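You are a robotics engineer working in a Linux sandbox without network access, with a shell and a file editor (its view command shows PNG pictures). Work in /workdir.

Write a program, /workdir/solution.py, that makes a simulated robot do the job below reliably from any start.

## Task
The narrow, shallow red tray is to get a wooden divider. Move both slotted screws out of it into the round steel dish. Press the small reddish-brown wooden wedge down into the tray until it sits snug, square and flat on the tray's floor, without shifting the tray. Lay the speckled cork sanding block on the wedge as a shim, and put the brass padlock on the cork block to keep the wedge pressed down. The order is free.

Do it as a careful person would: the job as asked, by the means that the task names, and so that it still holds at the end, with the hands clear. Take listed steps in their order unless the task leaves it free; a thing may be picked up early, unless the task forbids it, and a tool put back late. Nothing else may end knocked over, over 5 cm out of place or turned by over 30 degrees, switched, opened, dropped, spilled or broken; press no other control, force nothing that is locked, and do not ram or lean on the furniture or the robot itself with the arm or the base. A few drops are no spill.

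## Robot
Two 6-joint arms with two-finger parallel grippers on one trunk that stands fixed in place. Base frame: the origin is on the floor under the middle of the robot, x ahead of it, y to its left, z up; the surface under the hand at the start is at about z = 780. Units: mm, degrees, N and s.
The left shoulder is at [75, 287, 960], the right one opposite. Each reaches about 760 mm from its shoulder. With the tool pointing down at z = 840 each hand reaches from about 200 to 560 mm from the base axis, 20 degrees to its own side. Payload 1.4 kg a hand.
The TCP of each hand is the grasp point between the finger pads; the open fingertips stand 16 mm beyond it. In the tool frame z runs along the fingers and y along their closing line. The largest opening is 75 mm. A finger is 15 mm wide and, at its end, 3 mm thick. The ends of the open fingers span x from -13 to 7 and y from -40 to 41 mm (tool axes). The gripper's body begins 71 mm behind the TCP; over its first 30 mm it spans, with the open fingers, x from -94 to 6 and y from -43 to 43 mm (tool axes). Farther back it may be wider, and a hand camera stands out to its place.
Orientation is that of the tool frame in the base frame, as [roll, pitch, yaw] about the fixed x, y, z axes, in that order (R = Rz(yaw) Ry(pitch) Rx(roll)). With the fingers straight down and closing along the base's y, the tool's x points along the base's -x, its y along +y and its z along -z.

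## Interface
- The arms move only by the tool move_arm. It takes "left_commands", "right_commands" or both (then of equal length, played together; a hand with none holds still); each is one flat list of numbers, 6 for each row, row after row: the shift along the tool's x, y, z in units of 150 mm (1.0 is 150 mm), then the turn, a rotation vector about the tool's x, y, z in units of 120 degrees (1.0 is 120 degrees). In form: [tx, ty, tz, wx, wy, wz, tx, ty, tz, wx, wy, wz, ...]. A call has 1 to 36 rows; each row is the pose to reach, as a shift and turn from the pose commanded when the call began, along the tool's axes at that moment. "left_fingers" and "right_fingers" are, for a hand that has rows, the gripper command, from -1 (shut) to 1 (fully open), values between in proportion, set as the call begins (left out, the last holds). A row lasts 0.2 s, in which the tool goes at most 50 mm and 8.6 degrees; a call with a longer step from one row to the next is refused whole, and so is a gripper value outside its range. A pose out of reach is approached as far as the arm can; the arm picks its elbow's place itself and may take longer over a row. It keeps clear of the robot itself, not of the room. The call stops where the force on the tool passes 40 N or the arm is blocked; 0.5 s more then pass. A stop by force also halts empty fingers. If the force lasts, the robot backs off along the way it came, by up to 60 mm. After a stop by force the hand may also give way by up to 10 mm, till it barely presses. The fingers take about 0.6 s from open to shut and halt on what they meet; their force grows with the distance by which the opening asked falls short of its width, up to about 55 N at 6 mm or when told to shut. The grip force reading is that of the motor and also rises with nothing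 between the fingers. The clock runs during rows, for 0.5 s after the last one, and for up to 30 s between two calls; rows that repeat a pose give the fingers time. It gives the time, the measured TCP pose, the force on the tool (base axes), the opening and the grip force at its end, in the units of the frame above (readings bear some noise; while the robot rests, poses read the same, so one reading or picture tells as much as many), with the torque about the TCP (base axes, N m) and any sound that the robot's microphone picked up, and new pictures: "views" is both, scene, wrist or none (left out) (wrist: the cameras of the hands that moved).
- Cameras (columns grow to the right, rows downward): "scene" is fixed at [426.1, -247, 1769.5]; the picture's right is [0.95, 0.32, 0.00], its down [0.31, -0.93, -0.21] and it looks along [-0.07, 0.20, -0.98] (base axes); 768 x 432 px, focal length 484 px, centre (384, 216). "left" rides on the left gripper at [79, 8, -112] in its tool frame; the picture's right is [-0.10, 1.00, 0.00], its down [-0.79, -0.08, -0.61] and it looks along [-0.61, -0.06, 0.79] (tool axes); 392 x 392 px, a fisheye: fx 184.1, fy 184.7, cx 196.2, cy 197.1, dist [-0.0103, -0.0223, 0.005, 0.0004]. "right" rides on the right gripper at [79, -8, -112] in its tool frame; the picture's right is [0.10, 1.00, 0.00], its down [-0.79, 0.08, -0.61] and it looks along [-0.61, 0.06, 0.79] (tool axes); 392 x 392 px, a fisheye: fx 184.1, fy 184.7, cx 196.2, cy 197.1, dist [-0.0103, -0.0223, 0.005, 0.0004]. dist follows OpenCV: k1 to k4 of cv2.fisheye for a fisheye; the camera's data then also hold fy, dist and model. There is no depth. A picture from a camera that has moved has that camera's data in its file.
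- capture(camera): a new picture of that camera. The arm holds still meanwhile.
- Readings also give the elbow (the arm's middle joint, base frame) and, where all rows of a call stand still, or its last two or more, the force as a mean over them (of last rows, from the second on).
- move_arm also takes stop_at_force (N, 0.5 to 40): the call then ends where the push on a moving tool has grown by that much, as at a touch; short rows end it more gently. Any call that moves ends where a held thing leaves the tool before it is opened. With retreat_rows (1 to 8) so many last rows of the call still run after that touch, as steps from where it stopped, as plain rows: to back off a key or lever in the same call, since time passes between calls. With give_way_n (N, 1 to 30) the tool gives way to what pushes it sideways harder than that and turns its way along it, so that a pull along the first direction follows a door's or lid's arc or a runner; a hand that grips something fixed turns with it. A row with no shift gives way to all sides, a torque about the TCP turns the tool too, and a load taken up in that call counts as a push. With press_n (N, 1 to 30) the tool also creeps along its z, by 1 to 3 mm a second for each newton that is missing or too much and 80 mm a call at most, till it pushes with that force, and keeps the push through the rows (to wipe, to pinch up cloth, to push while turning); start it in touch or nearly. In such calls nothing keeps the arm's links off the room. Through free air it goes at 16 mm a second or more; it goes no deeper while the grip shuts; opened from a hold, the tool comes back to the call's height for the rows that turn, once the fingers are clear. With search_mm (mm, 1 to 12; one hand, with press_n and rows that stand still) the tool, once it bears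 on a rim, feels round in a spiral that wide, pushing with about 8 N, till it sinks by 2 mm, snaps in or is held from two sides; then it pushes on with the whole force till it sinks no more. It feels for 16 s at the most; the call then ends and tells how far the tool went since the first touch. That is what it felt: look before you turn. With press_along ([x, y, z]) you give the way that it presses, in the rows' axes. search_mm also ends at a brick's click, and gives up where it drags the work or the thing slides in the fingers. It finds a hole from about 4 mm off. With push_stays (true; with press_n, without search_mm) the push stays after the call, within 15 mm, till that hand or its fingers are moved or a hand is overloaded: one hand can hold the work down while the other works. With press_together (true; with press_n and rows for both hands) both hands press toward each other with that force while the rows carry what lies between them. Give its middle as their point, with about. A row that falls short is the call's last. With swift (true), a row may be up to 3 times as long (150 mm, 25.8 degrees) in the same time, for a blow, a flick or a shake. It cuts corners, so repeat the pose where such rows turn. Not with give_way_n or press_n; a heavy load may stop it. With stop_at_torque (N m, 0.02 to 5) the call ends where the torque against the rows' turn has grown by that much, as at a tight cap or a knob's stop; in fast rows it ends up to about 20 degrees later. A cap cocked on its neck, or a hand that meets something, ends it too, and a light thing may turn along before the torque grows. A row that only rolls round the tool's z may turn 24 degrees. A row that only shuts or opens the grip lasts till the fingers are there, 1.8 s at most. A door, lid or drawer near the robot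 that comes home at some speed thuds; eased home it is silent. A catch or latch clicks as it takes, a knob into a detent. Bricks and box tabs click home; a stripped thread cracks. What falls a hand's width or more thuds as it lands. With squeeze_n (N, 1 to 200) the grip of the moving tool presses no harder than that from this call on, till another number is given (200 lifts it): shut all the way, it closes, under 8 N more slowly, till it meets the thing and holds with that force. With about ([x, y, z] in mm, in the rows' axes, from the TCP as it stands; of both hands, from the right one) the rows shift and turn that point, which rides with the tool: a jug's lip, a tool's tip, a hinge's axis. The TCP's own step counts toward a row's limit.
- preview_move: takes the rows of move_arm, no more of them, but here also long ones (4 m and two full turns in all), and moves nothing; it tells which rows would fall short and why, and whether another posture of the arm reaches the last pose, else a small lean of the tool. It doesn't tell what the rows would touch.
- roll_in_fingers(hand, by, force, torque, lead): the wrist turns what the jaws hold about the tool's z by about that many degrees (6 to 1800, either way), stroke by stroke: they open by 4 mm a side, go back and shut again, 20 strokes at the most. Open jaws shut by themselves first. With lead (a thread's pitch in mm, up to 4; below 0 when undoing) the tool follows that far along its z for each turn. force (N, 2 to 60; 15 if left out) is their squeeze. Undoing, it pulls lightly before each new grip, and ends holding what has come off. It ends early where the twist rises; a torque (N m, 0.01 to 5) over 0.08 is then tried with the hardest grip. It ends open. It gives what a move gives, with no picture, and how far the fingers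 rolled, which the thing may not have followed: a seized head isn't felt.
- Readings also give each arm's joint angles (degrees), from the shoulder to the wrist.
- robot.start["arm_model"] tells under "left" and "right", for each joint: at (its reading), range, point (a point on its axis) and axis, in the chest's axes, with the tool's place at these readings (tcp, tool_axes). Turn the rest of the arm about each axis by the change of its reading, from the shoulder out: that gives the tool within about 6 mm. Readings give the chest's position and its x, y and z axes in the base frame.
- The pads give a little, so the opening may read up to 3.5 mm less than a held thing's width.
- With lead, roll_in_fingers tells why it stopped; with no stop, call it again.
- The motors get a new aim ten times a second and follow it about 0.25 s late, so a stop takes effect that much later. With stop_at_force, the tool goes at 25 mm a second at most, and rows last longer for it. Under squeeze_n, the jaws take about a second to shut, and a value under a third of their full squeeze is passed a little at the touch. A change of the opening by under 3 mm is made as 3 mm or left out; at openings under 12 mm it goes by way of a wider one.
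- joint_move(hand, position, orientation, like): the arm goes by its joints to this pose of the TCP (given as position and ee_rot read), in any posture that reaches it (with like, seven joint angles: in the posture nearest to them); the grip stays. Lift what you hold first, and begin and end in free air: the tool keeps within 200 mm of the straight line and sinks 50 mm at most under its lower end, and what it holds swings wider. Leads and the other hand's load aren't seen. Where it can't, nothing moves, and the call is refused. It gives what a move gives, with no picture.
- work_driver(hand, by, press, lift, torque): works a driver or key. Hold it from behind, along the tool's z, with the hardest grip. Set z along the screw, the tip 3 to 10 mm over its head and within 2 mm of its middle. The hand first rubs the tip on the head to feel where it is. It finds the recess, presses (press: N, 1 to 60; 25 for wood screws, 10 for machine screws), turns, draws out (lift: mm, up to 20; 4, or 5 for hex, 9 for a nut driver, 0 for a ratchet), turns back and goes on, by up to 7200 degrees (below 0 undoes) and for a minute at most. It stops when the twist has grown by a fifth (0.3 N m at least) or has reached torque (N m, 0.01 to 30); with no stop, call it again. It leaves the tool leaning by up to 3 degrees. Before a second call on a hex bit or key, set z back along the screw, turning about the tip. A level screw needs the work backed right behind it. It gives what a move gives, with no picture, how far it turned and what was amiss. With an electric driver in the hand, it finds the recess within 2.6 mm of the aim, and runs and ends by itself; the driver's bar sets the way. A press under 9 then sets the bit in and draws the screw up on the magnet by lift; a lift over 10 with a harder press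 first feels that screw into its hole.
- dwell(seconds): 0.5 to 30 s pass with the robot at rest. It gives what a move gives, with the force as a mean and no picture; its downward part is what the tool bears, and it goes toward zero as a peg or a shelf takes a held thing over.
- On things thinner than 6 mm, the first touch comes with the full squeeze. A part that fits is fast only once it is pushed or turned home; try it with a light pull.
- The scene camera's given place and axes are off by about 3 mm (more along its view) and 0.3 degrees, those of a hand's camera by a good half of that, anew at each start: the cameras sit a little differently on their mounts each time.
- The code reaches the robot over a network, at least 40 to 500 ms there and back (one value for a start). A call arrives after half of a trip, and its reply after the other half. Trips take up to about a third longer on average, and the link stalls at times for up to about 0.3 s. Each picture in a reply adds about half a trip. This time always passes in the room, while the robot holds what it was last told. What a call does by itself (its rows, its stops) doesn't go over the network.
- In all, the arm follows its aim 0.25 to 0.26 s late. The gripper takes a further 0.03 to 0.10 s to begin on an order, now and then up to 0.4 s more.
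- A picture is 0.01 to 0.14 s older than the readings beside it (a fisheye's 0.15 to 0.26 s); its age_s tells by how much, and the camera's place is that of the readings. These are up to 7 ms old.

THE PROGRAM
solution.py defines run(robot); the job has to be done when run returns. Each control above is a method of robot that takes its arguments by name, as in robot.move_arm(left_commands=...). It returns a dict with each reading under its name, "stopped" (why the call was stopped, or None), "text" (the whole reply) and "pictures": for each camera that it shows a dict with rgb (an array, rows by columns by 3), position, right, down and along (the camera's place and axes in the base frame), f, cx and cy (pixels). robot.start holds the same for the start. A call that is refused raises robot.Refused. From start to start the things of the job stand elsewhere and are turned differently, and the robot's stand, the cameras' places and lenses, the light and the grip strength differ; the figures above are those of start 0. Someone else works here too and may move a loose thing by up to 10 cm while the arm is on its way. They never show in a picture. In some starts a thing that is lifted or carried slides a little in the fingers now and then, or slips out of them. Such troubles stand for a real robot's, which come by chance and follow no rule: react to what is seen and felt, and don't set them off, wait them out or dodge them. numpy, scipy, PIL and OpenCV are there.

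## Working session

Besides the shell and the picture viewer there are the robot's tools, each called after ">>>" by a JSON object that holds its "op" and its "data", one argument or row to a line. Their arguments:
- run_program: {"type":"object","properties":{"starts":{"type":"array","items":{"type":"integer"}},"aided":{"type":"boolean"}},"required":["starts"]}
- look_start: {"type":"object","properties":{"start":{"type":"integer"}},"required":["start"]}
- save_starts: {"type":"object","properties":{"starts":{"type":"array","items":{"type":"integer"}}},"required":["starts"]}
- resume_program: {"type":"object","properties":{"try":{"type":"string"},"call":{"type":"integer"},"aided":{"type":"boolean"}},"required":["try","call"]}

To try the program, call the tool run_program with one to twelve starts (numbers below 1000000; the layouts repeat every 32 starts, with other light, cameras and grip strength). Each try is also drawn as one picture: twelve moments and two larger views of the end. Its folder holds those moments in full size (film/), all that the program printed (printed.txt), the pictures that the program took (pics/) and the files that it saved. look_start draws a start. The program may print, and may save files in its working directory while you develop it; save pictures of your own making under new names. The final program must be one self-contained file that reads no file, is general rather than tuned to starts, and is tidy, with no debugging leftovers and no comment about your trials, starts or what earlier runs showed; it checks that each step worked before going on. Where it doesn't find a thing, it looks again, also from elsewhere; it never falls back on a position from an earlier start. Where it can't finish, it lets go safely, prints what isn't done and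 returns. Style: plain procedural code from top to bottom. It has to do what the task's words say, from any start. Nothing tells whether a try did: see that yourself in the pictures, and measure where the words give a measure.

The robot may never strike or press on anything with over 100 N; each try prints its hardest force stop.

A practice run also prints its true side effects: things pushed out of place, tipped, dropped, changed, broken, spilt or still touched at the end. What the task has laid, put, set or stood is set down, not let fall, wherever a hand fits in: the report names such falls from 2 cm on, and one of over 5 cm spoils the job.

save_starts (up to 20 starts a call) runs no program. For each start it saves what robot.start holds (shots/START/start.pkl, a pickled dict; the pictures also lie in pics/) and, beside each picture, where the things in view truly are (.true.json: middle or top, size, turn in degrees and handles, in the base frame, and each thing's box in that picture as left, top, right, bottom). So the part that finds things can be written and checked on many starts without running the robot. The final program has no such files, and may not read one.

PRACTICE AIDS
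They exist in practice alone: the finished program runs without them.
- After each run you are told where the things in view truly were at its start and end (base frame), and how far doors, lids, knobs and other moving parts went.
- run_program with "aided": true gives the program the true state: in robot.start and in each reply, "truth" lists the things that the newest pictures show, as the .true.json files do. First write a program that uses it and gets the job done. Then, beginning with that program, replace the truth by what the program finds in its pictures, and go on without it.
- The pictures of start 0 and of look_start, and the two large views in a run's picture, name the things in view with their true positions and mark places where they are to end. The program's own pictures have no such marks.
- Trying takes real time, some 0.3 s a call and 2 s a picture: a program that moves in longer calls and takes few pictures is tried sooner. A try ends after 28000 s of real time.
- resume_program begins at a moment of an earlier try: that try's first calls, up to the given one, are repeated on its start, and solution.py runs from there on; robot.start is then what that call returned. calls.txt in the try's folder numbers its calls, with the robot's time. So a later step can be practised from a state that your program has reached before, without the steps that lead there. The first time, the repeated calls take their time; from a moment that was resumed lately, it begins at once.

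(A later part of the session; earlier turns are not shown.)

```bash
cd /workdir/src; cat f_plan.py g_move.py
```

```text
# ---------------------------------------------------------------- choosing arms and grips

# Ways to grip: the point between the pads and the hand's heading in the thing's frame, the width there, and a cost.
GRIPS = {"wedge": [((1, 2.5), 75, 45.5, 0), ((2, 1.5), 3, 37, 4)],
         "cork": [((0, 0), 0, 62, 0), ((-18, 0), 0, 62, 5), ((18, 0), 0, 62, 5)],
         "padlock": [((0, 2), 90, 40, 0)]}
TIP_HEIGHT = {"screw": 3.5, "wedge": 9, "cork": 10, "padlock": 4.5}
SQUEEZE = {"screw": 12, "wedge": 30, "cork": 25, "padlock": 35}
LEANS = (-20, -10, 0, 10, 18, 24, 30, 35, 39, 43)
HEADINGS = range(-180, 180, 15)


def box_points(xs, ys, zs):
    return np.stack(np.meshgrid(xs, ys, zs), -1).reshape(-1, 3).astype(float)


HAND_BODY = np.vstack([box_points([70, 88, 106], [-28, -14, 0, 14, 28], [-138, -121, -104]),
                       box_points([-94, -44, 6], [-43, 0, 43], [-101, -71])])


def finger_points(gap):
    """Points on both fingers. They touch a little beyond where they are seen to end."""
    corners = np.vstack([finger_corners(gap, side) for side in (1, -1)]) + [1.2, 0, 1.3]
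    return np.concatenate([corners, (corners + np.roll(corners, 1, 1))[:, ::2] / 2], 1).reshape(-1, 3)


def tips_at(point, heading, lean, depth=0.0):
    """The tool pose that has the fingertips as low as the point, and the pads' lowest depth mm around it."""
    axes = tool_pose(np.zeros(3), heading, lean)[:3, :3]
    pinch, lowest = axes @ [max(0, 6 - 0.8 * depth), 0, 17 - 0.55 * depth], (finger_points(0) @ axes[2]).min()
    return pose(point - np.array([pinch[0], pinch[1], lowest]), axes=axes)


TIP_POSES = np.array([tips_at(np.zeros(3), heading, lean, 5) for heading in HEADINGS for lean in LEANS[2:]])


def underside(name, frame):
    return carry(frame, SHAPES[name].get("skin", SHAPES[name]["corners"]))[:, 2].min()


def is_lying(screw):
    return abs(screw[2, 2]) < 0.7


def grips_on(name, frame):
    """Ways to grip a thing: tool poses, the thing's poses in the tool frame once gripped, widths, openings and costs.
    A hand canted sideways reaches farther, and rolls the thing into line with its pads."""
    resting, frame = frame, frame if name == "screw" else pose(frame[:3, 3], yaw_of(frame))
    floor, depth = underside(name, frame), SHAPES[name]["height"] - TIP_HEIGHT[name]
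    tips, cants, margins = floor + TIP_HEIGHT[name], (0,), (18, 9)
    if name != "screw":
        cants = (0, -10, 10, -15, 15) if name == "cork" else (0, -9, 9)
        ways = [(carry(frame, [*point, 0]), yaw_of(frame) + heading + back, width, cost)
                for point, heading, width, cost in GRIPS[name] for back in (0, 180)]
    elif not is_lying(frame):
        ways = [(frame[:3, 3], heading, 10, 0) for heading in HEADINGS]
    else:
        # A lying screw is pinched by its shank, across it if the arm can.
        axis, tips, depth, margins = np.degrees(np.arctan2(frame[1, 2], frame[0, 2])), floor + 1.6, 4, (7, 3.5)
        ways = [(frame[:3, 3], axis + heading, min(10 + abs(wrap(heading, 180)) / 5, 16), (wrap(heading, 180) / 25) ** 2)
                for heading in HEADINGS]
    grips = []
    for (point, heading, width, cost), lean, cant in itertools.product(ways, LEANS, cants):
        upright = tips_at([*point[:2], tips], heading, lean, depth)
        pinch = pose([*point[:2], tips + depth / 2], heading)
        tool = resting @ np.linalg.inv(frame) @ pinch @ pose(axes=turn([cant, 0, 0])) @ np.linalg.inv(pinch) @ upright
        cost += abs(cant) * (0.6 if name == "cork" else 1.5)
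        for margin, tight in zip(margins, (0, 2.5)):
            grips.append((tool, np.linalg.inv(upright) @ frame, width, min(75, width + margin), cost + tight))
    return [np.array(column) for column in zip(*grips)]


def strain(arm, frames):
    """What it costs an arm to hold its tool at these poses. Stretched out it moves coarsely."""
    frames, error = np.array(frames), arm["error"]
    frames[:, :3, 3] += 15 * UP - error[9:12] - error[15:18] - frames[:, :3, :3] @ error[6:9]
    joints = joints_for(arm, frames) - error[:6]
    spare = spare_of(joints)
    lean = np.degrees(np.arccos(np.clip(-frames[:, 2, 2], -1, 1)))
    cost = (lean / 25) ** 2 + (np.maximum(55 - joints[:, 2], 0) / 14) ** 2 + (joints[:, 5] / 95) ** 4
    cost += (np.maximum(joints[:, 3] - 75, 0) / 10) ** 2 + 6 * ramp(spare, 10, 0) ** 2
    return np.where(spare > 0, cost, np.inf)


def obstacles(world, ignore=()):
    listed = list(world["things"].items()) + [("screw", frame) for frame in world["other screws"]]
    return [(name, frame) for name, frame in listed if not any(frame is world["things"].get(n) for n in ignore)]


def room_around(world, frames, points, ignore):
    """For each tool pose, the least distance from these points of the hand to a thing."""
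    spots = points @ frames[:, :3, :3].transpose(0, 2, 1) + frames[:, None, :3, 3]
    least = np.full(spots.shape[:2], np.inf)
    for name, frame in obstacles(world, ignore):
        local = carry(np.linalg.inv(frame), spots)
        near = (abs(local) < abs(SHAPES[name]["corners"]).max(0) + 50).all(-1)
        for normals, offsets in SHAPES[name]["solids"]:
            least[near] = np.minimum(least[near], (local[near] @ normals.T - offsets).max(1))
    return least.min(1), spots[..., 2].min(1) - BENCH


def effort(world, arm, frames, gaps, ignore):
    """The strain of these tool poses, and more where the hand, at any of these openings, comes close to something."""
    frames = np.asarray(frames)
    cost = strain(arm, frames)
    able = np.isfinite(cost)
    if able.any():
        fingers = room_around(world, frames[able], np.vstack([finger_points(gap) for gap in gaps]), ignore)[0]
        body = np.minimum(*room_around(world, frames[able], HAND_BODY, ()))
        cost[able] += np.where((fingers > 0) & (body > 5), 3 * ramp(fingers, 7, 0) ** 2 + 4 * ramp(body, 25, 5) ** 2, np.inf)
    return cost


def wedge_middle(world):
    return carry(world["things"]["wedge"], [0.5, 0.8, 0])


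def places_for(world, name):
    """The poses in which a thing may end, with their costs. The wedge spans the tray as a divider."""
    things, height = world["things"], SHAPES[name]["height"]
    tray = things["tray"]
    if name == "wedge":
        return [(pose([*tray[:2, 3], TRAY_FLOOR + height / 2], yaw_of(tray) + yaw), 0) for yaw in (-90, 90)]
    middle = pose([*wedge_middle(world)[:2], RESTS_AT[name] + height / 2], yaw_of(tray))
    balance = pose([0, -7 if name == "padlock" else 0, 0])
    return [(middle @ pose(yaw=yaw) @ balance, 0.6 * (yaw % 90 != 0)) for yaw in HEADINGS]


def tips_over(point):
    """Tool poses of all headings and leans with the fingertips at this point."""
    return TIP_POSES + pose(point) - np.eye(4)


def endings(world, name, in_hand, spot):
    """The tool poses that leave a held thing in its place, or on the given spot of the bench, with their costs."""
    if name == "screw" and spot is not None:
        return tips_over(spot[:3, 3] + UP), np.zeros(len(TIP_POSES))
    if name == "screw":
        offsets = np.vstack([circle(7, 4), circle(27, 8)])
        points = level(world["things"]["dish"][:2, 3] + offsets, DISH_FLOOR + 16)
        taken = [any(apart(pose(point), other) < 9 for other in world["in dish"]) for point in points]
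        costs = np.linalg.norm(offsets, axis=1) / 7 - 1 + 3 * np.array(taken)
        return np.vstack([tips_over(point) for point in points]), np.repeat(costs, len(TIP_POSES))
    frames, costs = zip(*(places_for(world, name) if spot is None else [(spot, 0)]))
    return np.array(frames) @ np.linalg.inv(in_hand), np.array(costs, float)


def ending_costs(world, arm, name, in_hand, width, spot):
    frames, costs = endings(world, name, in_hand, spot)
    return costs + effort(world, arm, frames, [width + 4], (name, GOES_TO[name]) if spot is None else (name,))


def best_plan(world, name, frame, spot=None):
    """The cheapest way to take a thing from this pose to its place, or to the spot."""
    tools, in_hands, widths, openings, costs = grips_on(name, frame)
    for failed in world["failed grips"]:
        near = np.linalg.norm(tools[:, :3, 3] - failed[:3, 3], axis=1) < 25
        costs = costs + 2 * near * ((tools[:, :3, :3] * failed[:3, :3]).sum((1, 2)) > 2.9)
    best = {"cost": np.inf}
    for arm in world["arms"].values():
        taking = costs.astype(float)
        for width, opening in set(zip(widths, openings)):
            alike = (widths == width) & (openings == opening)
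            taking[alike] += effort(world, arm, tools[alike], np.linspace(width - 6, opening, 4), (name,))
        for index in np.argsort(taking)[:1 if name == "screw" else None]:
            if taking[index] >= best["cost"]:
                break
            cost = taking[index] + ending_costs(world, arm, name, in_hands[index], widths[index], spot).min()
            if cost < best["cost"]:
                best = {"cost": cost, "name": name, "arm": arm, "grip": np.linalg.inv(frame) @ tools[index],
                        "in_hand": in_hands[index], "width": widths[index], "opening": openings[index], "spot": spot}
    return best


def free_spots(world, name):
    """Spots of bare bench with room for the thing and the fingers, the most central first."""
    grid = bench_grid(10)
    bare = sample(world["overview"]["like"]["bench"], project(world["overview"], grid)) > 0.5
    bare = cv2.medianBlur(bare.astype(np.uint8), 3)
    for other, frame in obstacles(world, (name,)):
        corners = (carry(frame, SHAPES[other]["corners"])[:, :2] - grid[0, 0, :2]) / 10
        cv2.fillConvexPoly(bare, cv2.convexHull(corners.round().astype(np.int32)), 0)
    room = 10 * cv2.distanceTransform(np.pad(bare, 1), cv2.DIST_L2, 5)[1:-1, 1:-1]
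    spots = grid[room > np.linalg.norm(SHAPES[name]["outline"], axis=1).max() + 20]
    chosen = []
    for spot in sorted(spots, key=lambda spot: np.hypot(spot[0] - 350, 0.7 * spot[1])):
        if len(chosen) < 4 and all(np.linalg.norm(spot - other) > 70 for other in chosen):
            chosen.append(spot)
    return chosen


def plan_transfer(world, name, aside):
    """Chooses arm and grip for a thing. If it is to go aside, or no single grip will do, it is put on a free spot."""
    frame = world["things"][name]
    best = {"cost": np.inf} if aside else best_plan(world, name, frame)
    for point in free_spots(world, name) if best["cost"] > 11 else []:
        for yaw in range(0, 1 if name == "screw" else YAW_RANGE[name], 30):
            spot = pose(point + UP * SHAPES[name]["height"] / 2, yaw)
            plan = best_plan(world, name, frame, spot)
            if plan["cost"] + 4 < best["cost"]:
                plan["cost"] += 4 + best_plan(world, name, spot)["cost"]
                best = plan if plan["cost"] < best["cost"] else best
    trace(world, "plan", name=name, plan=best)
    return best if np.isfinite(best["cost"]) else None


# ---------------------------------------------------------------- moving and looking

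def run_path(world, arm, frames, **options):
    """Takes the tool through these poses and looks. The view tells under "stopped" what cut the move short."""
    reply = follow(world["robot"], arm, [reading_for(arm, frame) for frame in frames], views="wrist", **options)
    return {**look(world, arm, reply["pictures"].get(arm["hand"])), "stopped": reply["stopped"]}


def line(start, end, step):
    change = change_between(start, end)
    count = int(max(np.linalg.norm(change[:3]) / step, np.linalg.norm(change[3:]) / 4)) + 2
    return [nudged(start, change * share) for share in np.linspace(0, 1, count + 1)[1:]]


def glide(world, arm, goal, **options):
    return run_path(world, arm, line(true_tool(arm), goal, 7), **options)


def lift_needed(world, arm, frame, clear):
    """By how much this tool pose is too low for the hand and its load to pass clear over everything."""
    points = np.vstack([HAND_BODY, finger_points(arm["gap"])])
    if arm["held"]:
        corners = SHAPES[arm["held"]]["corners"]
        corners = np.vstack([corners, SHAPES[arm["held"]].get("shackle", corners)])
        between = (corners[:, None] * 3 + corners[None]).reshape(-1, 3) / 4
        points = np.vstack([points, carry(arm["in_hand"], between)])
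    points = carry(frame, points)
    need = BENCH + 35 - points[:, 2].min()
    for name, other in obstacles(world):
        local = carry(np.linalg.inv(other), points)
        top = carry(other, SHAPES[name]["corners"])[:, 2].max()
        for normals, offsets in SHAPES[name]["solids"]:
            over = (local @ normals[:-2].T - offsets[:-2]).max(1) < 30
            need = max(need, np.max(top + clear - points[over, 2], initial=need))
    return max(need, 0.0)


def travel(world, arm, goal, **options):
    """Goes straight across to the goal, or swings there by the joints if the straight way is out of reach.
    An empty hand passes high over the things, a load is carried low."""
    start, last = true_tool(arm), joints_for(arm, reading_for(arm, goal))[0]
    count = int(max(apart(start, goal) / 20, abs(last - arm["joints"]).max() / 5)) + 2
    swung = np.array([true_tool(arm, joints) for joints in np.linspace(arm["joints"], last, count)])
    frames = swung.copy()
    frames[:, :3, 3] = np.linspace(start[:3, 3], goal[:3, 3], count)
    spare = spare_of(joints_for(arm, [reading_for(arm, frame) for frame in frames]))
    if spare.min() < min(spare[0], spare[-1], 20) - 2:
        frames[:, :2, 3] = swung[:, :2, 3]
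    lifts = np.array([lift_needed(world, arm, frame, 15 if arm["held"] else 35) for frame in frames])
    lifts = (lifts - 8 * np.maximum(abs(np.arange(count) - np.arange(count)[:, None]) - 1, 0)).max(1)
    frames = [lifted(frame, lift) for frame, lift in zip(frames, lifts)]
    return run_path(world, arm, line(start, frames[0], 12) + frames[1:] + line(frames[-1], goal, 12), **options)


def set_fingers(world, arm, gap, **options):
    return send(world["robot"], arm, [], fingers=gap, **options)


def park(world, hands=("left", "right")):
    """Takes these arms out of the way and out of the scene camera's view."""
    for hand in hands:
        arm = world["arms"][hand]
        aside = tool_pose([260, 440 if hand == "left" else -440, 990], 0, 10)
        if apart(true_tool(arm), aside) > 40:
            if true_tool(arm)[2, 3] < BENCH + 110:
                glide(world, arm, lifted(true_tool(arm), BENCH + 120 - true_tool(arm)[2, 3]))
            travel(world, arm, aside)


def take_turn(world, arm):
    park(world, [hand for hand in world["arms"] if hand != arm["hand"]])


def viewpoint(world, point, height, arms=None):
    """An arm, and a tool pose this high from which its camera has a steep view of the point."""
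    best = (np.inf, None, None)
    for arm in arms or world["arms"].values():
        way = point[:2] - arm["base"][:2]
        heading = np.degrees(np.arctan2(way[1], way[0]))
        for back in range(0, 200, 25):
            frames = [tool_pose([*(point[:2] - back * unit(way)), height], heading, lean) for lean in (0, 10, 20, 30)]
            costs = strain(arm, frames) + (back / 50) ** 2 + 2 * (apart(true_tool(arm), frames[0]) > 200)
            if costs.min() < best[0]:
                best = (costs.min(), arm, frames[costs.argmin()])
    return best[1:]


def inspect(world, point, height=BENCH + 90):
    """Looks at a point from close by, with the open hand that gets there best."""
    arm, frame = viewpoint(world, point, height)
    if arm is None:
        return look_from_above(world)
    take_turn(world, arm)
    return travel(world, arm, frame, fingers=75)
```

```bash
cd /workdir/src; cat h_find.py i_hand.py
```

```text
# ---------------------------------------------------------------- finding things

LEANING = np.array([5, 5, 5, 8, 8, 5.0])


def floors_for(world, name):
    """The heights on which a thing may rest, each with the thing that it then rests on."""
    things = world["things"]
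    below = RESTS_ON.get(name)
    if below not in things:
        return [(BENCH, None)]
    return [(BENCH, None), (TRAY_FLOOR if below == "tray" else things[below][2, 3] + SHAPES[below]["height"] / 2, below)]


def is_over(name, frame, other, place):
    """Whether some part of a thing's outline is over another thing."""
    corners = carry(frame, level(SHAPES[name]["outline"], 0))
    points = np.vstack([corners, (corners + np.roll(corners, 1, 0)) / 2, frame[:3, 3]])
    return any(is_within(pose(point), place, other, 2) for point in points)


def leaning_poses(view, name, frame, others):
    """Poses near this one in which a thing that has fallen may lean on another, each with its likeness."""
    found = []
    for tilt in ((0, 0, 0), (9, 0, 0), (-9, 0, 0), (0, 9, 0), (0, -9, 0)):
        start = pose(on_plane(view, project(view, frame[:3, 3]), frame[2, 3] + 4), axes=frame[:3, :3] @ turn(tilt))
        found.append(refine(view, name, start, others, LEANING, (7, 5, 5) + FINE))
    return [(score, leaning) for score, leaning in found
            if 4 < tilt_of(leaning) < 30 and underside(name, leaning) > underside(name, frame) - 3]


def spot_thing(world, view, name, near=None, radius=0.0):
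    """Searches a view for a thing, and puts it on the map if it is there."""
    things = world["things"]
    others = {other: frame for other, frame in big_things(world).items() if other != name}
    under = list(others) if name in RESTS_ON else []
    best = (0.55, None, None)
    for floor, below in floors_for(world, name):
        area = (near, radius) if below is None else (others[below][:3, 3], 70)
        trials = [(score, frame) for score, frame in search(view, name, others, *area, floor)
                  if view["arm"] or not any(name == other and apart(frame, place) < 20 for other, place in world["mistakes"])]
        for rank, (score, frame) in enumerate(sorted(trials, key=lambda trial: -trial[0])):
            on = {other for other in under if is_within(frame, others[other], other, 8)}
            if score > best[0] and (below in on if below else not on):
                best = (score, frame, ROUGH if not below else [12, 12, 1.5, 2, 2, 10])
            if view["arm"] and rank < 3 and any(is_over(name, frame, other, others[other]) for other in under):
                for score, leaning in leaning_poses(view, name, frame, others):
                    best = (score - 0.06, leaning, LEANING) if score - 0.06 > best[0] else best
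    trace(world, "spot", name=name, score=best[0], frame=best[1], view=view)
    if best[1] is not None:
        enter(world, name, *best[1:])
        look_again(world, view)
    return best[1] is not None


def is_covered(world, name):
    """The things that the map has on top of this one."""
    things = world["things"]
    return [other for other in ("padlock", "cork", "wedge") if other in things and name in things
            and underside(other, things[other]) > things[name][2, 3] - 4 and other != name
            and things[other][2, 3] > things[name][2, 3] and is_over(other, things[other], name, things[name])]


def survey(world):
    """Looks over the whole bench with the arms out of the way, for whatever isn't where the map has it."""
    park(world)
    view = world["overview"] = look_from_above(world)
    for name in THINGS:
        if name not in view["seen"] and not is_covered(world, name):
            spot_thing(world, view, name)
    return view


def sight(world, view, name):
    """Whether the view shows the thing, where the map has it or moved from there, maybe with what it lies on."""
    things = world["things"]
    if name == "screw":
        return sight_screw(world, view)
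    if name not in view["seen"]:
        below = RESTS_ON.get(name)
        if below in things and name in is_covered(world, below):
            sight(world, view, below)
        spot_thing(world, view, name, things[name][:3, 3], 150)
    return name in view["seen"]


def find(world, name, trail=()):
    """Finds a thing that isn't where the map has it: along its trail, then in the overview, then all over the bench."""
    world["things"].pop(name, None)
    sweep = [np.array([x, y, BENCH]) for x in (380, 560) for y in (0, -180, 180, -360, 360)]
    for point in [*trail, None, *sweep]:
        if point is None:
            survey(world)
        else:
            spot_thing(world, inspect(world, point, BENCH + 135), name, point, 200)
        if name in world["things"]:
            return
    raise RuntimeError(f"the {name} can't be found")


def view_of(world, name, height):
    """A close view that shows the thing."""
    for _ in range(3):
        if name not in world["things"]:
            find(world, name)
        point = world["things"][name][:3, 3]
        view = inspect(world, point, height)
        if sight(world, view, name) and apart(world["things"][name], pose(point)) < 30:
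            return view
        if name not in view["seen"]:
            world["mistakes"].append((name, world["things"].pop(name)))
    raise RuntimeError(f"the {name} can't be seen from close by")


def screws_in(world, view, near, below):
    """What looks like a screw in a view, in the tray or else on the bench around a point, the best match first."""
    things, floor = big_things(world), TRAY_FLOOR if below else BENCH

    def can_be(spot):
        if below:
            return is_within(pose(spot), things[below], below, -4)
        return not (any(is_within(pose(spot), things[other], other, 5) for other in things)
                    or hidden(spot + level(circle(2, 4), 0), view["pose"][:3, 3], None, things).any())

    spots = [spot for spot in blobs(view, "screw", floor + 5, near, 130, 80) if can_be(spot)]
    trials = [match_screw([view], screw_poses(spot, floor), 8) for spot in spots[:8]]
    chosen = []
    for score, frame in sorted(trials, key=lambda trial: -trial[0]):
        if score > 0.55 and can_be(frame[:3, 3]) and all(apart(frame, other) > 10 for _, other in chosen):
            chosen.append((score, frame))
    trace(world, "screws", found=chosen, view=view)
    return chosen


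def shows(world, view, frame):
    """Whether nothing stands between the camera and a screw at this pose."""
    return (sample(view["free"], project(view, carry(frame, SHAPES["screw"]["corners"]))).min() > 0.5
            and not hidden(frame[None, :3, 3] + 2 * UP, view["pose"][:3, 3], None, big_things(world))[0])


def earlier_views(world):
    """The views in which the screw was studied, placed by the tray as the map has that now."""
    return [{**view, "pose": world["things"]["tray"] @ np.linalg.inv(view["seen"]["tray"]) @ view["pose"]}
            for view in world["screw views"] if "tray" in view["seen"]]


def study_screw(world, frame):
    """One view can mislead about a screw that has fallen over, so this matches it in views from several sides.
    Gives how well it fits, and its pose."""
    for shift in level(circle(55, 3), 0):
        view = inspect(world, frame[:3, 3] + shift, BENCH + 70)
        if shows(world, view, frame):
            world["screw views"].append(view)
    views = earlier_views(world) or world["screw views"][-1:]
    return match_screw(views, screw_poses(frame[:3, 3], underside("screw", frame)), 10) if views else (0.0, frame)


def sure_screws(world, view, near, places):
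    """The screws that a view shows in these places, if the first of them bears a closer look."""
    for below in places:
        found = screws_in(world, view, near, below)
        for score, frame in found[:2]:
            world["screw views"] = []
            if score < 0.92 or tilt_of(frame) > 30:
                score, frame = study_screw(world, frame)
                trace(world, "screws", found=[(score, frame)], view=view)
            if score > (0.65 if below else 0.78):
                return [frame] + [other for fit, other in found if fit > 0.7 and apart(other, frame) > 11]
    return []


def sight_screw(world, view):
    """Whether the view shows the screw resting as the map has it. Corrects its place."""
    frame, studied = world["things"]["screw"], earlier_views(world) if "tray" in view["seen"] else []
    if not shows(world, view, frame):
        return bool(studied)
    frame = match_screw(studied + [view], [frame], 8)[1]
    score = match_screw([view], [frame], 2)[0]
    trace(world, "screw", score=score, frame=frame)
    if studied or score > 0.65:
        world["things"]["screw"] = frame
    if world["screw views"]:
        # Right under the hand a lying screw mirrors that, and may hardly show.
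        return score > 0.35 or true_tool(view["arm"])[2, 3] < BENCH + 55
    return score > max(0.4, match_screw([view], screw_poses(frame[:3, 3], underside("screw", frame)), 8)[0] - 0.08)


def find_screws(world):
    """The screws in the tray. If one is missing, it is sought where it may have been left, and all around."""
    view = view_of(world, "tray", BENCH + 90)
    middle = world["things"]["tray"][:3, 3]
    screws = sure_screws(world, view, middle, ["tray"])
    for point in [*world["trail"], middle, *(middle + level(circle(110, 6), 0))]:
        if screws or len(world["in dish"]) >= 2:
            break
        screws = sure_screws(world, inspect(world, point, BENCH + 80), point, ["tray", None])
    return screws


# ---------------------------------------------------------------- taking and putting

def is_close(miss, side, limits):
    """Whether a miss is within the limits: level and square to side, along side, in height, and in yaw."""
    side = unit(side[:2])
    return (abs(np.array([miss[:2] @ [-side[1], side[0]], miss[:2] @ side, miss[2], miss[5]])) < limits).all()


def rise(world, arm, height, **options):
    return glide(world, arm, lifted(true_tool(arm), height), **options)


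def holds(world, arm, width, view=None):
    """Whether the jaws still have the thing between them. After a stop they are first given time to shut."""
    if view is not None and view["stopped"]:
        set_fingers(world, arm, 0, hold=6)
    return (2.0 if arm["held"] == "screw" else width - 7) < arm["gap"] < width + 7


def give_up_hold(world, plan):
    arm = plan["arm"]
    arm["held"] = None
    set_fingers(world, arm, plan["opening"])
    rise(world, arm, 50)


def bear_down(world, arm, depth):
    """Lets the tool sink by depth, or else push straight down on what it meets."""
    give, sinks = give_of(arm)
    start = arm["joints"] + arm["lag"]
    reply = send(world["robot"], arm, np.linspace(start, start + give * depth / sinks, 4)[1:], views="wrist")
    return {**look(world, arm, reply["pictures"].get(arm["hand"])), "stopped": reply["stopped"]}


def settle(world, arm, goal):
    """Brings the fingertips right down to the goal's height, then takes any push off, so that they drag nothing."""
    for _ in range(3):
        high = true_tool(arm)[2, 3] - goal[2, 3]
        if high > 0.9:
            bear_down(world, arm, high - 0.3)
    play = play_at(arm["joints"])
    send(world["robot"], arm, [arm["joints"] + 0.4 * np.clip(arm["lag"], -play, play)])


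def reach_for(world, plan):
    """Brings the open fingers around a thing in stages, looking at each. Tells what went amiss, if anything."""
    arm, name, things = plan["arm"], plan["name"], world["things"]
    planned, above = things[name], SHAPES[name]["height"] - TIP_HEIGHT[name] + 9
    view = travel(world, arm, lifted(planned @ plan["grip"], 60), fingers=75)
    for height, limits in ((60, [12, 12, 12, 8]), (above, [3, 2.5, 3.5, 3]), (0, [3, 2.5, 2, 3])):
        for attempt in range(8):
            if view["stopped"] or not ((name == "screw" and height == 0) or sight(world, view, name)):
                return "lost"
            if apart(things[name], planned) > (25 if height == 60 else 7) or abs(change_between(planned, things[name])[5]) > 15:
                return "moved"
            goal = lifted(things[name] @ plan["grip"], height)
            miss = change_between(goal, true_tool(arm))
            trace(world, "miss", what=f"take {name} {height:.0f}", miss=miss, goal=goal, arm=arm)
            if is_close(miss, goal[:3, 1], np.multiply(limits, 1 + 0.15 * attempt)):
                break
            if attempt == 7:
                return "missed"
            view = glide(world, arm, goal, fingers=plan["opening"])
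        planned = things[name]
    if name == "screw":
        settle(world, arm, goal)
        trace(world, "miss", what="sunk", miss=change_between(goal, true_tool(arm)), goal=goal, arm=arm)
    return None


def take(world, plan):
    """Grips a thing and lifts it. If that fails, the hand ends open and above it."""
    arm, name, width = plan["arm"], plan["name"], plan["width"]
    take_turn(world, arm)
    amiss = reach_for(world, plan)
    if amiss:
        rise(world, arm, max(10, BENCH + 90 - true_tool(arm)[2, 3]))
        return amiss
    set_fingers(world, arm, 0, squeeze_n=SQUEEZE[name])
    plan["origin"] = world["things"].pop(name)
    goal = plan["origin"] @ plan["grip"]
    offset = (goal[:3, 3] - true_tool(arm)[:3, 3]) @ goal[:3, :3] * [1, 0, 1]
    arm.update(held=name, in_hand=pose(offset) @ plan["in_hand"], slack=spread([1.5, 1.5, 1.5, 2, 2, 4]))
    trace(world, "grip", arm=arm)
    if holds(world, arm, width) and holds(world, arm, width, rise(world, arm, 20)):
        return "held"
    give_up_hold(world, plan)
    return "dropped"


def put(world, plan):
    """Carries what the hand holds to its place, or to the plan's spot, sets it down and lets go."""
    arm, name, width, spot = plan["arm"], plan["name"], plan["width"], plan["spot"]
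    below = GOES_TO[name] if spot is None else None
    snug = below == "tray"

    def goal_at(height):
        return lifted(endings(world, name, arm["in_hand"], spot)[0][way], height)

    # The cork would hide the wedge from right above it, so the first look at that is from the side.
    way, sighted = None, False
    for attempt in range(5):
        costs = ending_costs(world, arm, name, arm["in_hand"], width, spot)
        way = way if way is not None and costs[way] < costs.min() + 2 else costs.argmin()
        goal = goal_at(25)
        if sighted and apart(goal, true_tool(arm)) < 12:
            break
        if below and (attempt == 4 or not np.isfinite(costs[way])):
            return "no place"
        if below == "wedge" and not sighted:
            sides = [pose(shift * goal[:3, 1]) @ goal for shift in (-80, 80)]
            goal = sides[np.argmin(strain(arm, sides) + [apart(side, true_tool(arm)) / 60 for side in sides])]
        view = travel(world, arm, goal)
        if not holds(world, arm, width, view):
            return "dropped"
        sighted = below is None or (sighted and below == "wedge") or sight(world, view, below)
        if not sighted:
            sight(world, look_from_above(world), below)

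    for height, limits in ((25, [8, 8, 8, 6]), (12, [3, 1.3, 3, 1.5] if snug else [3, 3, 3.5, 4])):
        for attempt in range(9):
            if not holds(world, arm, width, view):
                return "dropped"
            goal = goal_at(height)
            miss = change_between(goal, true_tool(arm))
            trace(world, "miss", what=f"put {name} {height:.0f}", miss=miss, goal=goal, arm=arm)
            if is_close(miss, world["things"]["tray"][:3, 1], np.multiply(limits, 1 + 0.1 * attempt)):
                break
            view = glide(world, arm, goal)
        if below and np.linalg.norm(miss[:3]) > 15:
            return "no place"

    view = glide(world, arm, goal_at(1), touching=True)
    for _ in range(0 if name == "screw" else 3):
        miss = change_between(goal_at(0), true_tool(arm))
        trace(world, "miss", what=f"put {name} down", miss=miss, goal=goal_at(0), arm=arm)
        if miss[2] < 1 or view["stopped"]:
            break
        view = bear_down(world, arm, min(miss[2], 4) + 1)
    if not holds(world, arm, width, view):
        return "dropped"

    frame, rest = true_tool(arm) @ arm["in_hand"], goal_at(0) @ arm["in_hand"]
    set_fingers(world, arm, arm["gap"] + (7 if snug else 11))
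    arm["held"] = None
    if name != "screw":
        enter(world, name, pose([*frame[:2, 3], rest[2, 3]], yaw_of(frame)), [2, 2, 1, 2, 2, 3])
    elif below:
        world["in dish"].append(frame)
    rise(world, arm, 22)
    view = rise(world, arm, 25, fingers=75)
    trace(world, "placed", name=name, view=view, arm=arm)
    return "placed" if name == "screw" or sight(world, view, name) else "lost"


def press_wedge(world):
    """Pushes straight down on the wedge with shut fingertips. Tells whether the push was firm."""
    def over_wedge():
        return tips_over(wedge_middle(world) + UP * SHAPES["wedge"]["height"] / 2)

    costs = {hand: effort(world, arm, over_wedge(), [0], ("wedge",)) + (apart(true_tool(arm), over_wedge()[0]) > 150)
             for hand, arm in world["arms"].items()}
    hand = min(costs, key=lambda hand: costs[hand].min())
    arm, way = world["arms"][hand], costs[hand].argmin()
    take_turn(world, arm)
    if not sight(world, travel(world, arm, lifted(over_wedge()[way], 40), fingers=75), "wedge"):
        return False
    glide(world, arm, lifted(over_wedge()[way], 16), fingers=0)
    glide(world, arm, lifted(over_wedge()[way], 5))

    start, (give, _) = arm["joints"] + arm["lag"], give_of(arm)
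    for force in (5, 11):
        reply = send(world["robot"], arm, np.linspace(arm["joints"] + arm["lag"], start + force * give, 5)[1:], hold=4)
        trace(world, "press", arm=arm, force=force)
        steady = not reply["stopped"] and apart(true_tool(arm), over_wedge()[way]) < 10
        if not steady:
            break
    firm = steady and arm["force"][2] > 6
    if firm:
        send(world["robot"], arm, start + np.outer([14, 17, 20, 22, 22, 22, 19, 16, 13, 10, 7, 4, 2, 0], give))
    if not firm or abs(arm["joints"] + arm["lag"] - start).max() > 0.1:
        send(world["robot"], arm, np.linspace(arm["joints"] + arm["lag"], start, 9)[1:])
    trace(world, "press", arm=arm, force=1)
    rise(world, arm, 20)
    view = rise(world, arm, 20, fingers=75)
    trace(world, "press", arm=arm, force=0)
    return sight(world, view, "wedge") and firm
```

```bash
cd /workdir/src; cat j_job.py; cat ../dev/x_trace.py ../dev/sm ../dev/lg
```

```text
# ---------------------------------------------------------------- the job

STACK = ("wedge", "cork", "padlock")


def is_placed(world, name):
    """Whether the map has the thing flat in its place."""
    things = world["things"]
    if name not in things or RESTS_ON[name] not in things or "wedge" not in things:
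        return False
    frame = things[name]
    place = min((place for place, _ in places_for(world, name)), key=lambda place: abs(wrap(yaw_of(place) - yaw_of(frame))))
    miss = change_between(place, frame)
    trace(world, "check", name=name, miss=miss)
    return apart(place, frame) < 10 and abs(miss[2]) < 3.5 and tilt_of(frame) < 5 and (name != "wedge" or abs(miss[5]) < 5)


def transfer(world, name, aside=False):
    """One attempt to take a thing to its place. Gives points near which it has to be sought if it got lost."""
    plan = plan_transfer(world, name, aside)
    if plan is None and name != "screw":
        view_of(world, name, BENCH + 135)
        plan = plan_transfer(world, name, aside)
    if plan is None:
        raise RuntimeError(f"the {name} can't be gripped where it lies")
    arm, start = plan["arm"], world["things"][name]
    outcome = take(world, plan)
    if outcome == "held":
        outcome = put(world, plan)
        unsure = outcome == "no place"
        if unsure:
            plan["spot"] = plan["origin"]
            outcome = put(world, plan)
        if outcome == "dropped":
            give_up_hold(world, plan)
        if unsure:
            view_of(world, GOES_TO[name], BENCH + 135)
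    elif outcome != "moved":
        world["failed grips"].append(start @ plan["grip"])
        if outcome == "lost":
            world["mistakes"].append((name, start))
    trace(world, "outcome", name=name, outcome=outcome)
    if outcome == "placed" and name == "screw" and plan["spot"] is not None:
        return [plan["spot"][:3, 3]]
    if outcome in ("lost", "dropped"):
        end = true_tool(arm)
        return list(np.linspace(end[:3, 3], start[:3, 3], int(apart(start, end) / 120 + 1.5)))
    return []


def find_containers(world):
    survey(world)
    for name in ("tray", "dish"):
        if name not in world["things"]:
            find(world, name)


def clear_tray(world):
    """Moves screws into the dish until no more are found."""
    for _ in range(10):
        screws = find_screws(world)
        if not screws:
            return
        world["things"]["screw"], world["other screws"] = screws[0], screws[1:]
        world["trail"] = transfer(world, "screw") + world["trail"]
        world["things"].pop("screw", None)
        world["other screws"] = []
    if len(world["in dish"]) < 2:
        raise RuntimeError("a screw can't be got into the dish")


def build_stack(world):
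    """Does the lowest step of the stack that isn't done, again and again, and checks it all at the end."""
    checked, presses = False, 0
    for _ in range(24):
        name = next((name for name in STACK if not is_placed(world, name)), None)
        if name != "wedge" and not world["pressed"] and presses < 3 and not is_covered(world, "wedge"):
            world["pressed"], presses = press_wedge(world), presses + 1
        elif name is None and checked:
            return
        elif name is None:
            sight(world, view_of(world, "cork", BENCH + 140), "padlock")
            checked = True
        elif name not in world["things"]:
            find(world, name)
        else:
            top = (is_covered(world, name) + [name])[0]
            world["pressed"] &= top != "wedge"
            checked = False
            trail = transfer(world, top, aside=top != name)
            if trail:
                find(world, top, trail)


def let_go(world):
    """Lowers what a hand still holds until it rests, opens that hand, and takes both arms away."""
    for arm in world["arms"].values():
        if arm["held"]:
            height = underside(arm["held"], true_tool(arm) @ arm["in_hand"]) - BENCH
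            rise(world, arm, -height, touching=True, stop_at_force=15)
            set_fingers(world, arm, arm["gap"] + 11)
            arm["held"] = None
            rise(world, arm, 50)
    park(world)


def report(world):
    steps = {"both screws in the dish": len(world["in dish"]) >= 2,
             "the wedge square and flat in the tray": is_placed(world, "wedge"),
             "the wedge pressed down": world["pressed"],
             "the cork block on the wedge": is_placed(world, "cork"),
             "the padlock on the cork block": is_placed(world, "padlock")}
    missing = [step for step, done in steps.items() if not done]
    print("Not done: " + "; ".join(missing) + "." if missing else "The job is done.")


def run(robot):
    world = new_world(robot)
    try:
        find_containers(world)
        clear_tray(world)
        build_stack(world)
    except Exception as trouble:
        trace(world, "error")
        print("Stopped:", trouble)
    let_go(world)
    report(world)


import pickle, traceback
np.set_printoptions(precision=1, suppress=True, linewidth=200)
_N = {'red screw tray': 'tray', 'steel dish': 'dish', 'wood offcut': 'wedge', 'sanding block': 'cork', 'padlock': 'padlock'}
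_L = {"n": 0, "truth": None, "log": None, "t": 0, "looks": [], "pic": 0}
def _p(*a):
    print(f"{_L['n']:3d} {_L['t']:5.1f}", *a, file=_L["log"], flush=True)
def _true():
    o = {}
    for t in _L["truth"] or []:
        if t['name'] in _N:
            n = _N[t['name']]; T = pose(t['centre'], t['yaw'])
            o[n] = (T @ pose([0, -13.5, 0.5]) if n == 'padlock' else T, t['tilt'])
    return o
def _f(T): return f"{T[:3,3]} yaw {yaw_of(T):.1f} tilt {tilt_of(T):.1f}"
def trace(world, kind, **d):
    if kind == "fit":
        r = d["result"]; chi = r["change"] @ np.linalg.solve(d["prior"] + 1e-6 * np.eye(len(d["prior"])), r["change"])
        _p("    fit", f"chi {chi:.0f}", r["change"][:6], " ".join(f"{n[:3]}{m[0]:.2f}/{m[1]}" for n, m in r["met"].items()))
    elif kind == "look":
        a = d["arm"]; v = d["view"]; tt = _true()
        errs = " ".join(f"{n[:3]}{np.r_[(v['seen'][n]-tt[n][0])[:3,3], wrap(yaw_of(v['seen'][n])-yaw_of(tt[n][0]), YAW_RANGE[n])]}" for n in v["seen"] if n in tt)
        _p("   look", _L["pic"], a["hand"][0], true_tool(a)[:3, 3], "gap", a["gap"], "F", a["force"], errs)
        _L["looks"].append(dict(n=_L["n"], pic=_L["pic"], hand=a["hand"], pose=v["pose"], seen=dict(v["seen"]), things=dict(world["things"]), tool=true_tool(a), gap=a["gap"], mount=a["mount"], held=a["held"], in_hand=a.get("in_hand"), lens={k: v[k] for k in ("dist", "focal", "centre")}, jpg=cv2.imencode(".png", v["rgb"].astype(np.uint8))[1], truth=_L["truth"]))
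    elif kind == "miss": _p("  miss", d["what"], d["miss"], f"elbow {d['arm']['joints'][2]:.0f}")
    elif kind == "plan":
        P = d["plan"]; T = world["things"][d["name"]]
        if "arm" in P: G = T @ P["grip"]; _p("PLAN", d["name"], f"{P['cost']:.1f}", _f(T), P["arm"]["hand"], f"lean {180-tilt_of(G):.0f} cant {np.degrees(np.arcsin(G[2,1])):.0f}", P["width"], None if P["spot"] is None else _f(P["spot"]))
        else: _p("PLAN none", d["name"], _f(T))
    elif kind == "spot": _p(" spot", d["name"], f"{d['score']:.2f}", d["frame"] is not None and _f(d["frame"]))
    elif kind == "screws": _p(" screws", [f"{s:.2f} {_f(T)}" for s, T in d["found"] if s > .45], [t['centre'] for t in _L["truth"] or [] if t['name'] == 'slotted screw'])
    elif kind == "screw": _p("   screw", f"{d['score']:.2f}", d["frame"][:3, 3])
    elif kind == "error": traceback.print_exc(file=_L["log"])
    elif kind == "grip": _p(" GRIP gap", d["arm"]["gap"])
    elif kind == "press": _p(" PRESS", d["force"], true_tool(d["arm"])[:3, 3], f"lean {180-tilt_of(true_tool(d['arm'])):.0f}", d["arm"]["force"], *[_f(T[0]) for n, T in _true().items() if n == "tray" and not d["force"]])
    elif kind == "placed": _p(" PLACED", d["name"], d["name"] in world["things"] and _f(world["things"][d["name"]]), list(d["view"]["seen"]))
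    else: _p(kind.upper(), {k: (np.round(v, 2) if isinstance(v, (float, np.ndarray)) else v) for k, v in d.items() if k not in ("view", "arm")})
class _Robot:
    def __init__(s, r): s.r = r; s.start = r.start; s.Refused = r.Refused
    def __getattr__(s, name):
        def call(**k):
            rep = getattr(s.r, name)(**k); _L["n"] += 1; _L["t"] = rep.get("t", _L["t"])
            if rep.get("pictures"): _L["pic"] += 1; _L["truth"] = rep.get("truth")
            rep.pop("truth", None)
            if rep.get("stopped"): _p("STOPPED", rep["stopped"])
            for key in rep:
                if "sound" in key and rep[key]: _p("SOUND", key, rep[key])
            return rep
        return call
_run = run
def run(robot):
    _L["log"] = open("log.txt", "w")
    try: _run(_Robot(robot))
    except Exception: traceback.print_exc(file=_L["log"]); print(traceback.format_exc()[-600:])
    _p("END"); _L["log"].close(); pickle.dump(_L["looks"], open("looks.pkl", "wb")); print("calls", _L["n"], "t", _L["t"])
#!/bin/bash
# one-line summary of each start of a run
for d in /workdir/runs/$1_start*; do echo -n "${d##*_start}: "; awk '/OUTCOME/{gsub(/[{}:,\x27]/,""); o=$5" "$7; if($7=="placed") printf "%s ", substr($5,1,3); else printf "[%s %s@%s] ", substr($5,1,3),$7,$1} /PLAN/{if($NF!="None") printf "(via) "} /STOPPED/{printf "STOP@%s ",$1} /SOUND/{printf "SOUND@%s ",$1} /Error/{printf "ERROR "} END{print ""}' $d/log.txt; done
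#!/bin/bash
# lg run_start [pattern] [from] [to]
f=$(ls -d /workdir/runs/$1 | head -1)/log.txt
awk -v a=${3:-0} -v b=${4:-9999} '($1+0>=a && $1+0<=b) || $1 !~ /^[0-9]+$/' $f | grep -E "${2:-PLAN|OUTCOME|STOP|SOUND|PRESS|GRIP|CHECK|spot|Error|File}" | sed -E 's/^ *([0-9]+) +[0-9.]+ /\1 /; s/  +/ /g; s/\[ /[/g; s/ \]/]/g; s/ tilt 0.0//g; s/array//g'"; s/'//g" | cut -c1-${W:-170}
```

```bash
cd /workdir/dev; cat pin; cat x_pinch3.py; ./pin 027 | cut -c1-1500
```

```text
#!/bin/bash
cd /workdir/runs; for d in $1_*; do grep -H "NOPLAN\|Error" $d/log.txt; done; for d in $1_*; do grep PINCH $d/log.txt | sed "s/^/${d##*start} /"; done > /tmp/pin; awk '$5<0.7 && $5>-0.7 {print $11, "l"$6, "x"$7, "y"$8, "z"$9, "op"$10, $12, $13, $14, "t"$15, $1"@"$2}' /tmp/pin | sort -n; echo; awk '$5>0.7 || $5<-0.7 {print $5, $14, "op"$10, "t"$15}' /tmp/pin | sort | uniq -c
def _pinch_run(robot):
    world = new_world(robot)
    find_containers(world)
    rng = np.random.default_rng(int(abs(world["arms"]["left"]["mount"][0, 3]) * 1e4))
    def drop_at_home(arm, along):
        F = tips_over(carry(world["things"]["tray"], [along, 0, 9])); c = effort(world, arm, F, [10], ("screw",)) + rng.uniform(0, 6, len(F))
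        travel(world, arm, F[c.argmin()])
        set_fingers(world, arm, arm["gap"] + 11); arm["held"] = None
    side_now = 1
    for i in range(14):
        view = view_of(world, "tray", BENCH + 90); tray = world["things"]["tray"]
        found = screws_in(world, view, tray[:3, 3], "tray"); found = [f for f in found if f[0] > .65]
        if not found: _p("NOPLAN none found"); break
        side_now = -side_now
        found.sort(key=lambda f: -side_now * carry(np.linalg.inv(tray), f[1][:3, 3])[0])
        score, T = found[0]; world["screw views"] = []
        if score < .92 or tilt_of(T) > 30: score, T = study_screw(world, T); trace(world, "screws", found=[(score, T)], view=view)
        world["things"]["screw"] = T; world["other screws"] = [o for s, o in found if s > .7 and apart(o, T) > 11]
        plan = best_plan(world, "screw", T); trace(world, "plan", name="screw", plan=plan)
        if not np.isfinite(plan["cost"]): _p("NOPLAN", carry(np.linalg.inv(tray), T[:3, 3])); world["things"].pop("screw"); continue
        G = T @ plan["grip"]; side = G[:3, 1]; fwd = np.cross(side, UP); lying = abs(T[2, 2]) < .7
        before = _true().get("tray"); arm = plan["arm"]
        out = take(world, plan); gap = arm["gap"]
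        ax = np.degrees(np.arccos(np.clip(unit(T[:2, 2]) @ fwd[:2], -1, 1))) if lying else -1
        if "origin" in plan:
            m = _L["grip_at"][:3, 3] - (plan["origin"] @ plan["grip"])[:3, 3]; after = _true().get("tray")
            _p("PINCH", f"{T[2,2]:.1f} {180-tilt_of(G):.0f} {m@fwd:.1f} {m@side:.1f} {m[2]:.1f} {plan['opening']:.0f} {ax:.0f} {_L['grip_gap']} {gap} {out}", f"{apart(before[0], after[0]):.0f}" if before and after else "?")
        else: _p("PINCH", f"{T[2,2]:.1f} {180-tilt_of(G):.0f} - - - {plan['opening']:.0f} {ax:.0f} - - {out} ?")
        if out == "held": drop_at_home(arm, 25 * side_now)
        elif out != "moved": world["failed grips"].append(G)
        world["things"].pop("screw", None); world["other screws"] = []
_run = _pinch_run
_trace = trace
def trace(world, kind, **d):
    if kind == "grip": _L["grip_at"] = true_tool(d["arm"]); _L["grip_gap"] = d["arm"]["gap"]
    _trace(world, kind, **d)
_send = send
def send(robot, arm, aims, **k):
    j0, aim0 = arm["joints"], arm["joints"] + arm["lag"]
    r = _send(robot, arm, aims, **k)
    if arm["joints"] is not j0 and tool_at(arm, arm["joints"])[2, 3] < 840:
        with np.printoptions(precision=2): _p("      send", "aim", (aims[-1] - aim0) if len(aims) else 0, "got", arm["joints"] - j0, "lag", arm["lag"], "dz", f"{tool_at(arm, arm['joints'])[2,3]-tool_at(arm, j0)[2,3]:.1f}")
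    return r
0 l0 x-2.3 y0.7 z4.8 op17 0.0 16.9 dropped t2 27@156
0 l18 x-0.8 y1.0 z-2.2 op17 8.8 8.8 held t0 27@93
0 l18 x-0.9 y0.5 z-1.7 op17 9.0 9.0 held t0 27@68
0 l18 x0.4 y-0.2 z0.3 op17 8.8 8.8 held t0 27@44
0 l39 x0.3 y0.5 z-1.3 op17 8.4 8.4 held t1 21@170
0 l43 x-0.4 y0.7 z-0.3 op17 3.4 3.4 held t1 21@88
0 l43 x0.9 y-0.6 z-0.8 op17 8.4 8.4 held t1 12@87
0 l43 x1.4 y0.3 z0.0 op17 8.6 8.6 held t0 21@115
15 l43 x-0.7 y-0.6 z0.9 op20 3.2 3.2 held t1 21@143
165 l39 x0.3 y-1.2 z-1.1 op20 7.8 7.8 held t5 12@189
165 l39 x0.6 y1.2 z-0.4 op20 3.2 3.2 held t7 12@159
180 l0 x-0.2 y0.7 z-1.7 op17 3.4 3.4 held t0 27@32
180 l0 x-1.3 y-1.8 z-0.9 op17 8.5 8.5 held t0 27@105
180 l0 x-1.8 y-2.0 z0.2 op17 3.4 3.4 held t0 27@80
180 l0 x0.6 y0.8 z0.1 op17 3.2 3.2 held t0 27@56
180 l10 x-1.8 y-0.8 z-2.1 op17 3.6 3.6 held t1 46@100
180 l18 x-0.2 y-0.6 z0.6 op17 3.0 3.0 held t1 46@147
180 l18 x-0.3 y-0.4 z-0.6 op17 3.6 3.6 held t4 46@32
180 l18 x-0.9 y-0.6 z-1.3 op17 3.6 3.6 held t0 46@76
180 l18 x-1.7 y0.3 z-1.4 op17 3.3 3.6 held t0 46@54
180 l24 x-1.0 y-0.0 z-0.6 op17 3.3 3.3 held t1 46@161
180 l35 x-0.0 y-0.3 z0.3 op17 3.5 3.5 held t2 12@131
180 l43 x1.0 y1.2 z-1.7 op17 8.0 8.0 held t2 21@41

      1 -1.0 held op28 t0
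     24 1.0 held op28 t0
      1 1.0 held op28 t1
      2 1.0 held op28 t2
      2 1.0 held op28 t3
      1 1.0 held op28 t8
      2 1.0 lost op28 t?
```

```bash
cd /workdir/dev; awk '($5>0.7 || $5<-0.7) && $15!="0"' /tmp/pin
```

```text
12  13  50.4 PINCH 1.0 43 -1.1 -0.7 -2.5 28 -1 8.6 8.6 held 1
12  25  99.7 PINCH 1.0 39 - - - 28 -1 - - lost ?
12  35 132.1 PINCH 1.0 24 -0.3 0.2 -2.9 28 -1 8.6 8.6 held 2
12  44 163.8 PINCH 1.0 43 - - - 28 -1 - - lost ?
12  54 195.8 PINCH 1.0 24 -1.1 -0.3 -2.4 28 -1 8.9 8.9 held 8
12 143 482.9 PINCH 1.0 24 -1.0 -1.5 -2.3 28 -1 8.4 8.4 held 3
12 173 572.4 PINCH 1.0 24 -0.8 -0.8 -2.3 28 -1 8.4 8.4 held 3
21  60 181.5 PINCH 1.0 39 1.4 -0.3 0.7 28 -1 8.4 8.4 held 2
```

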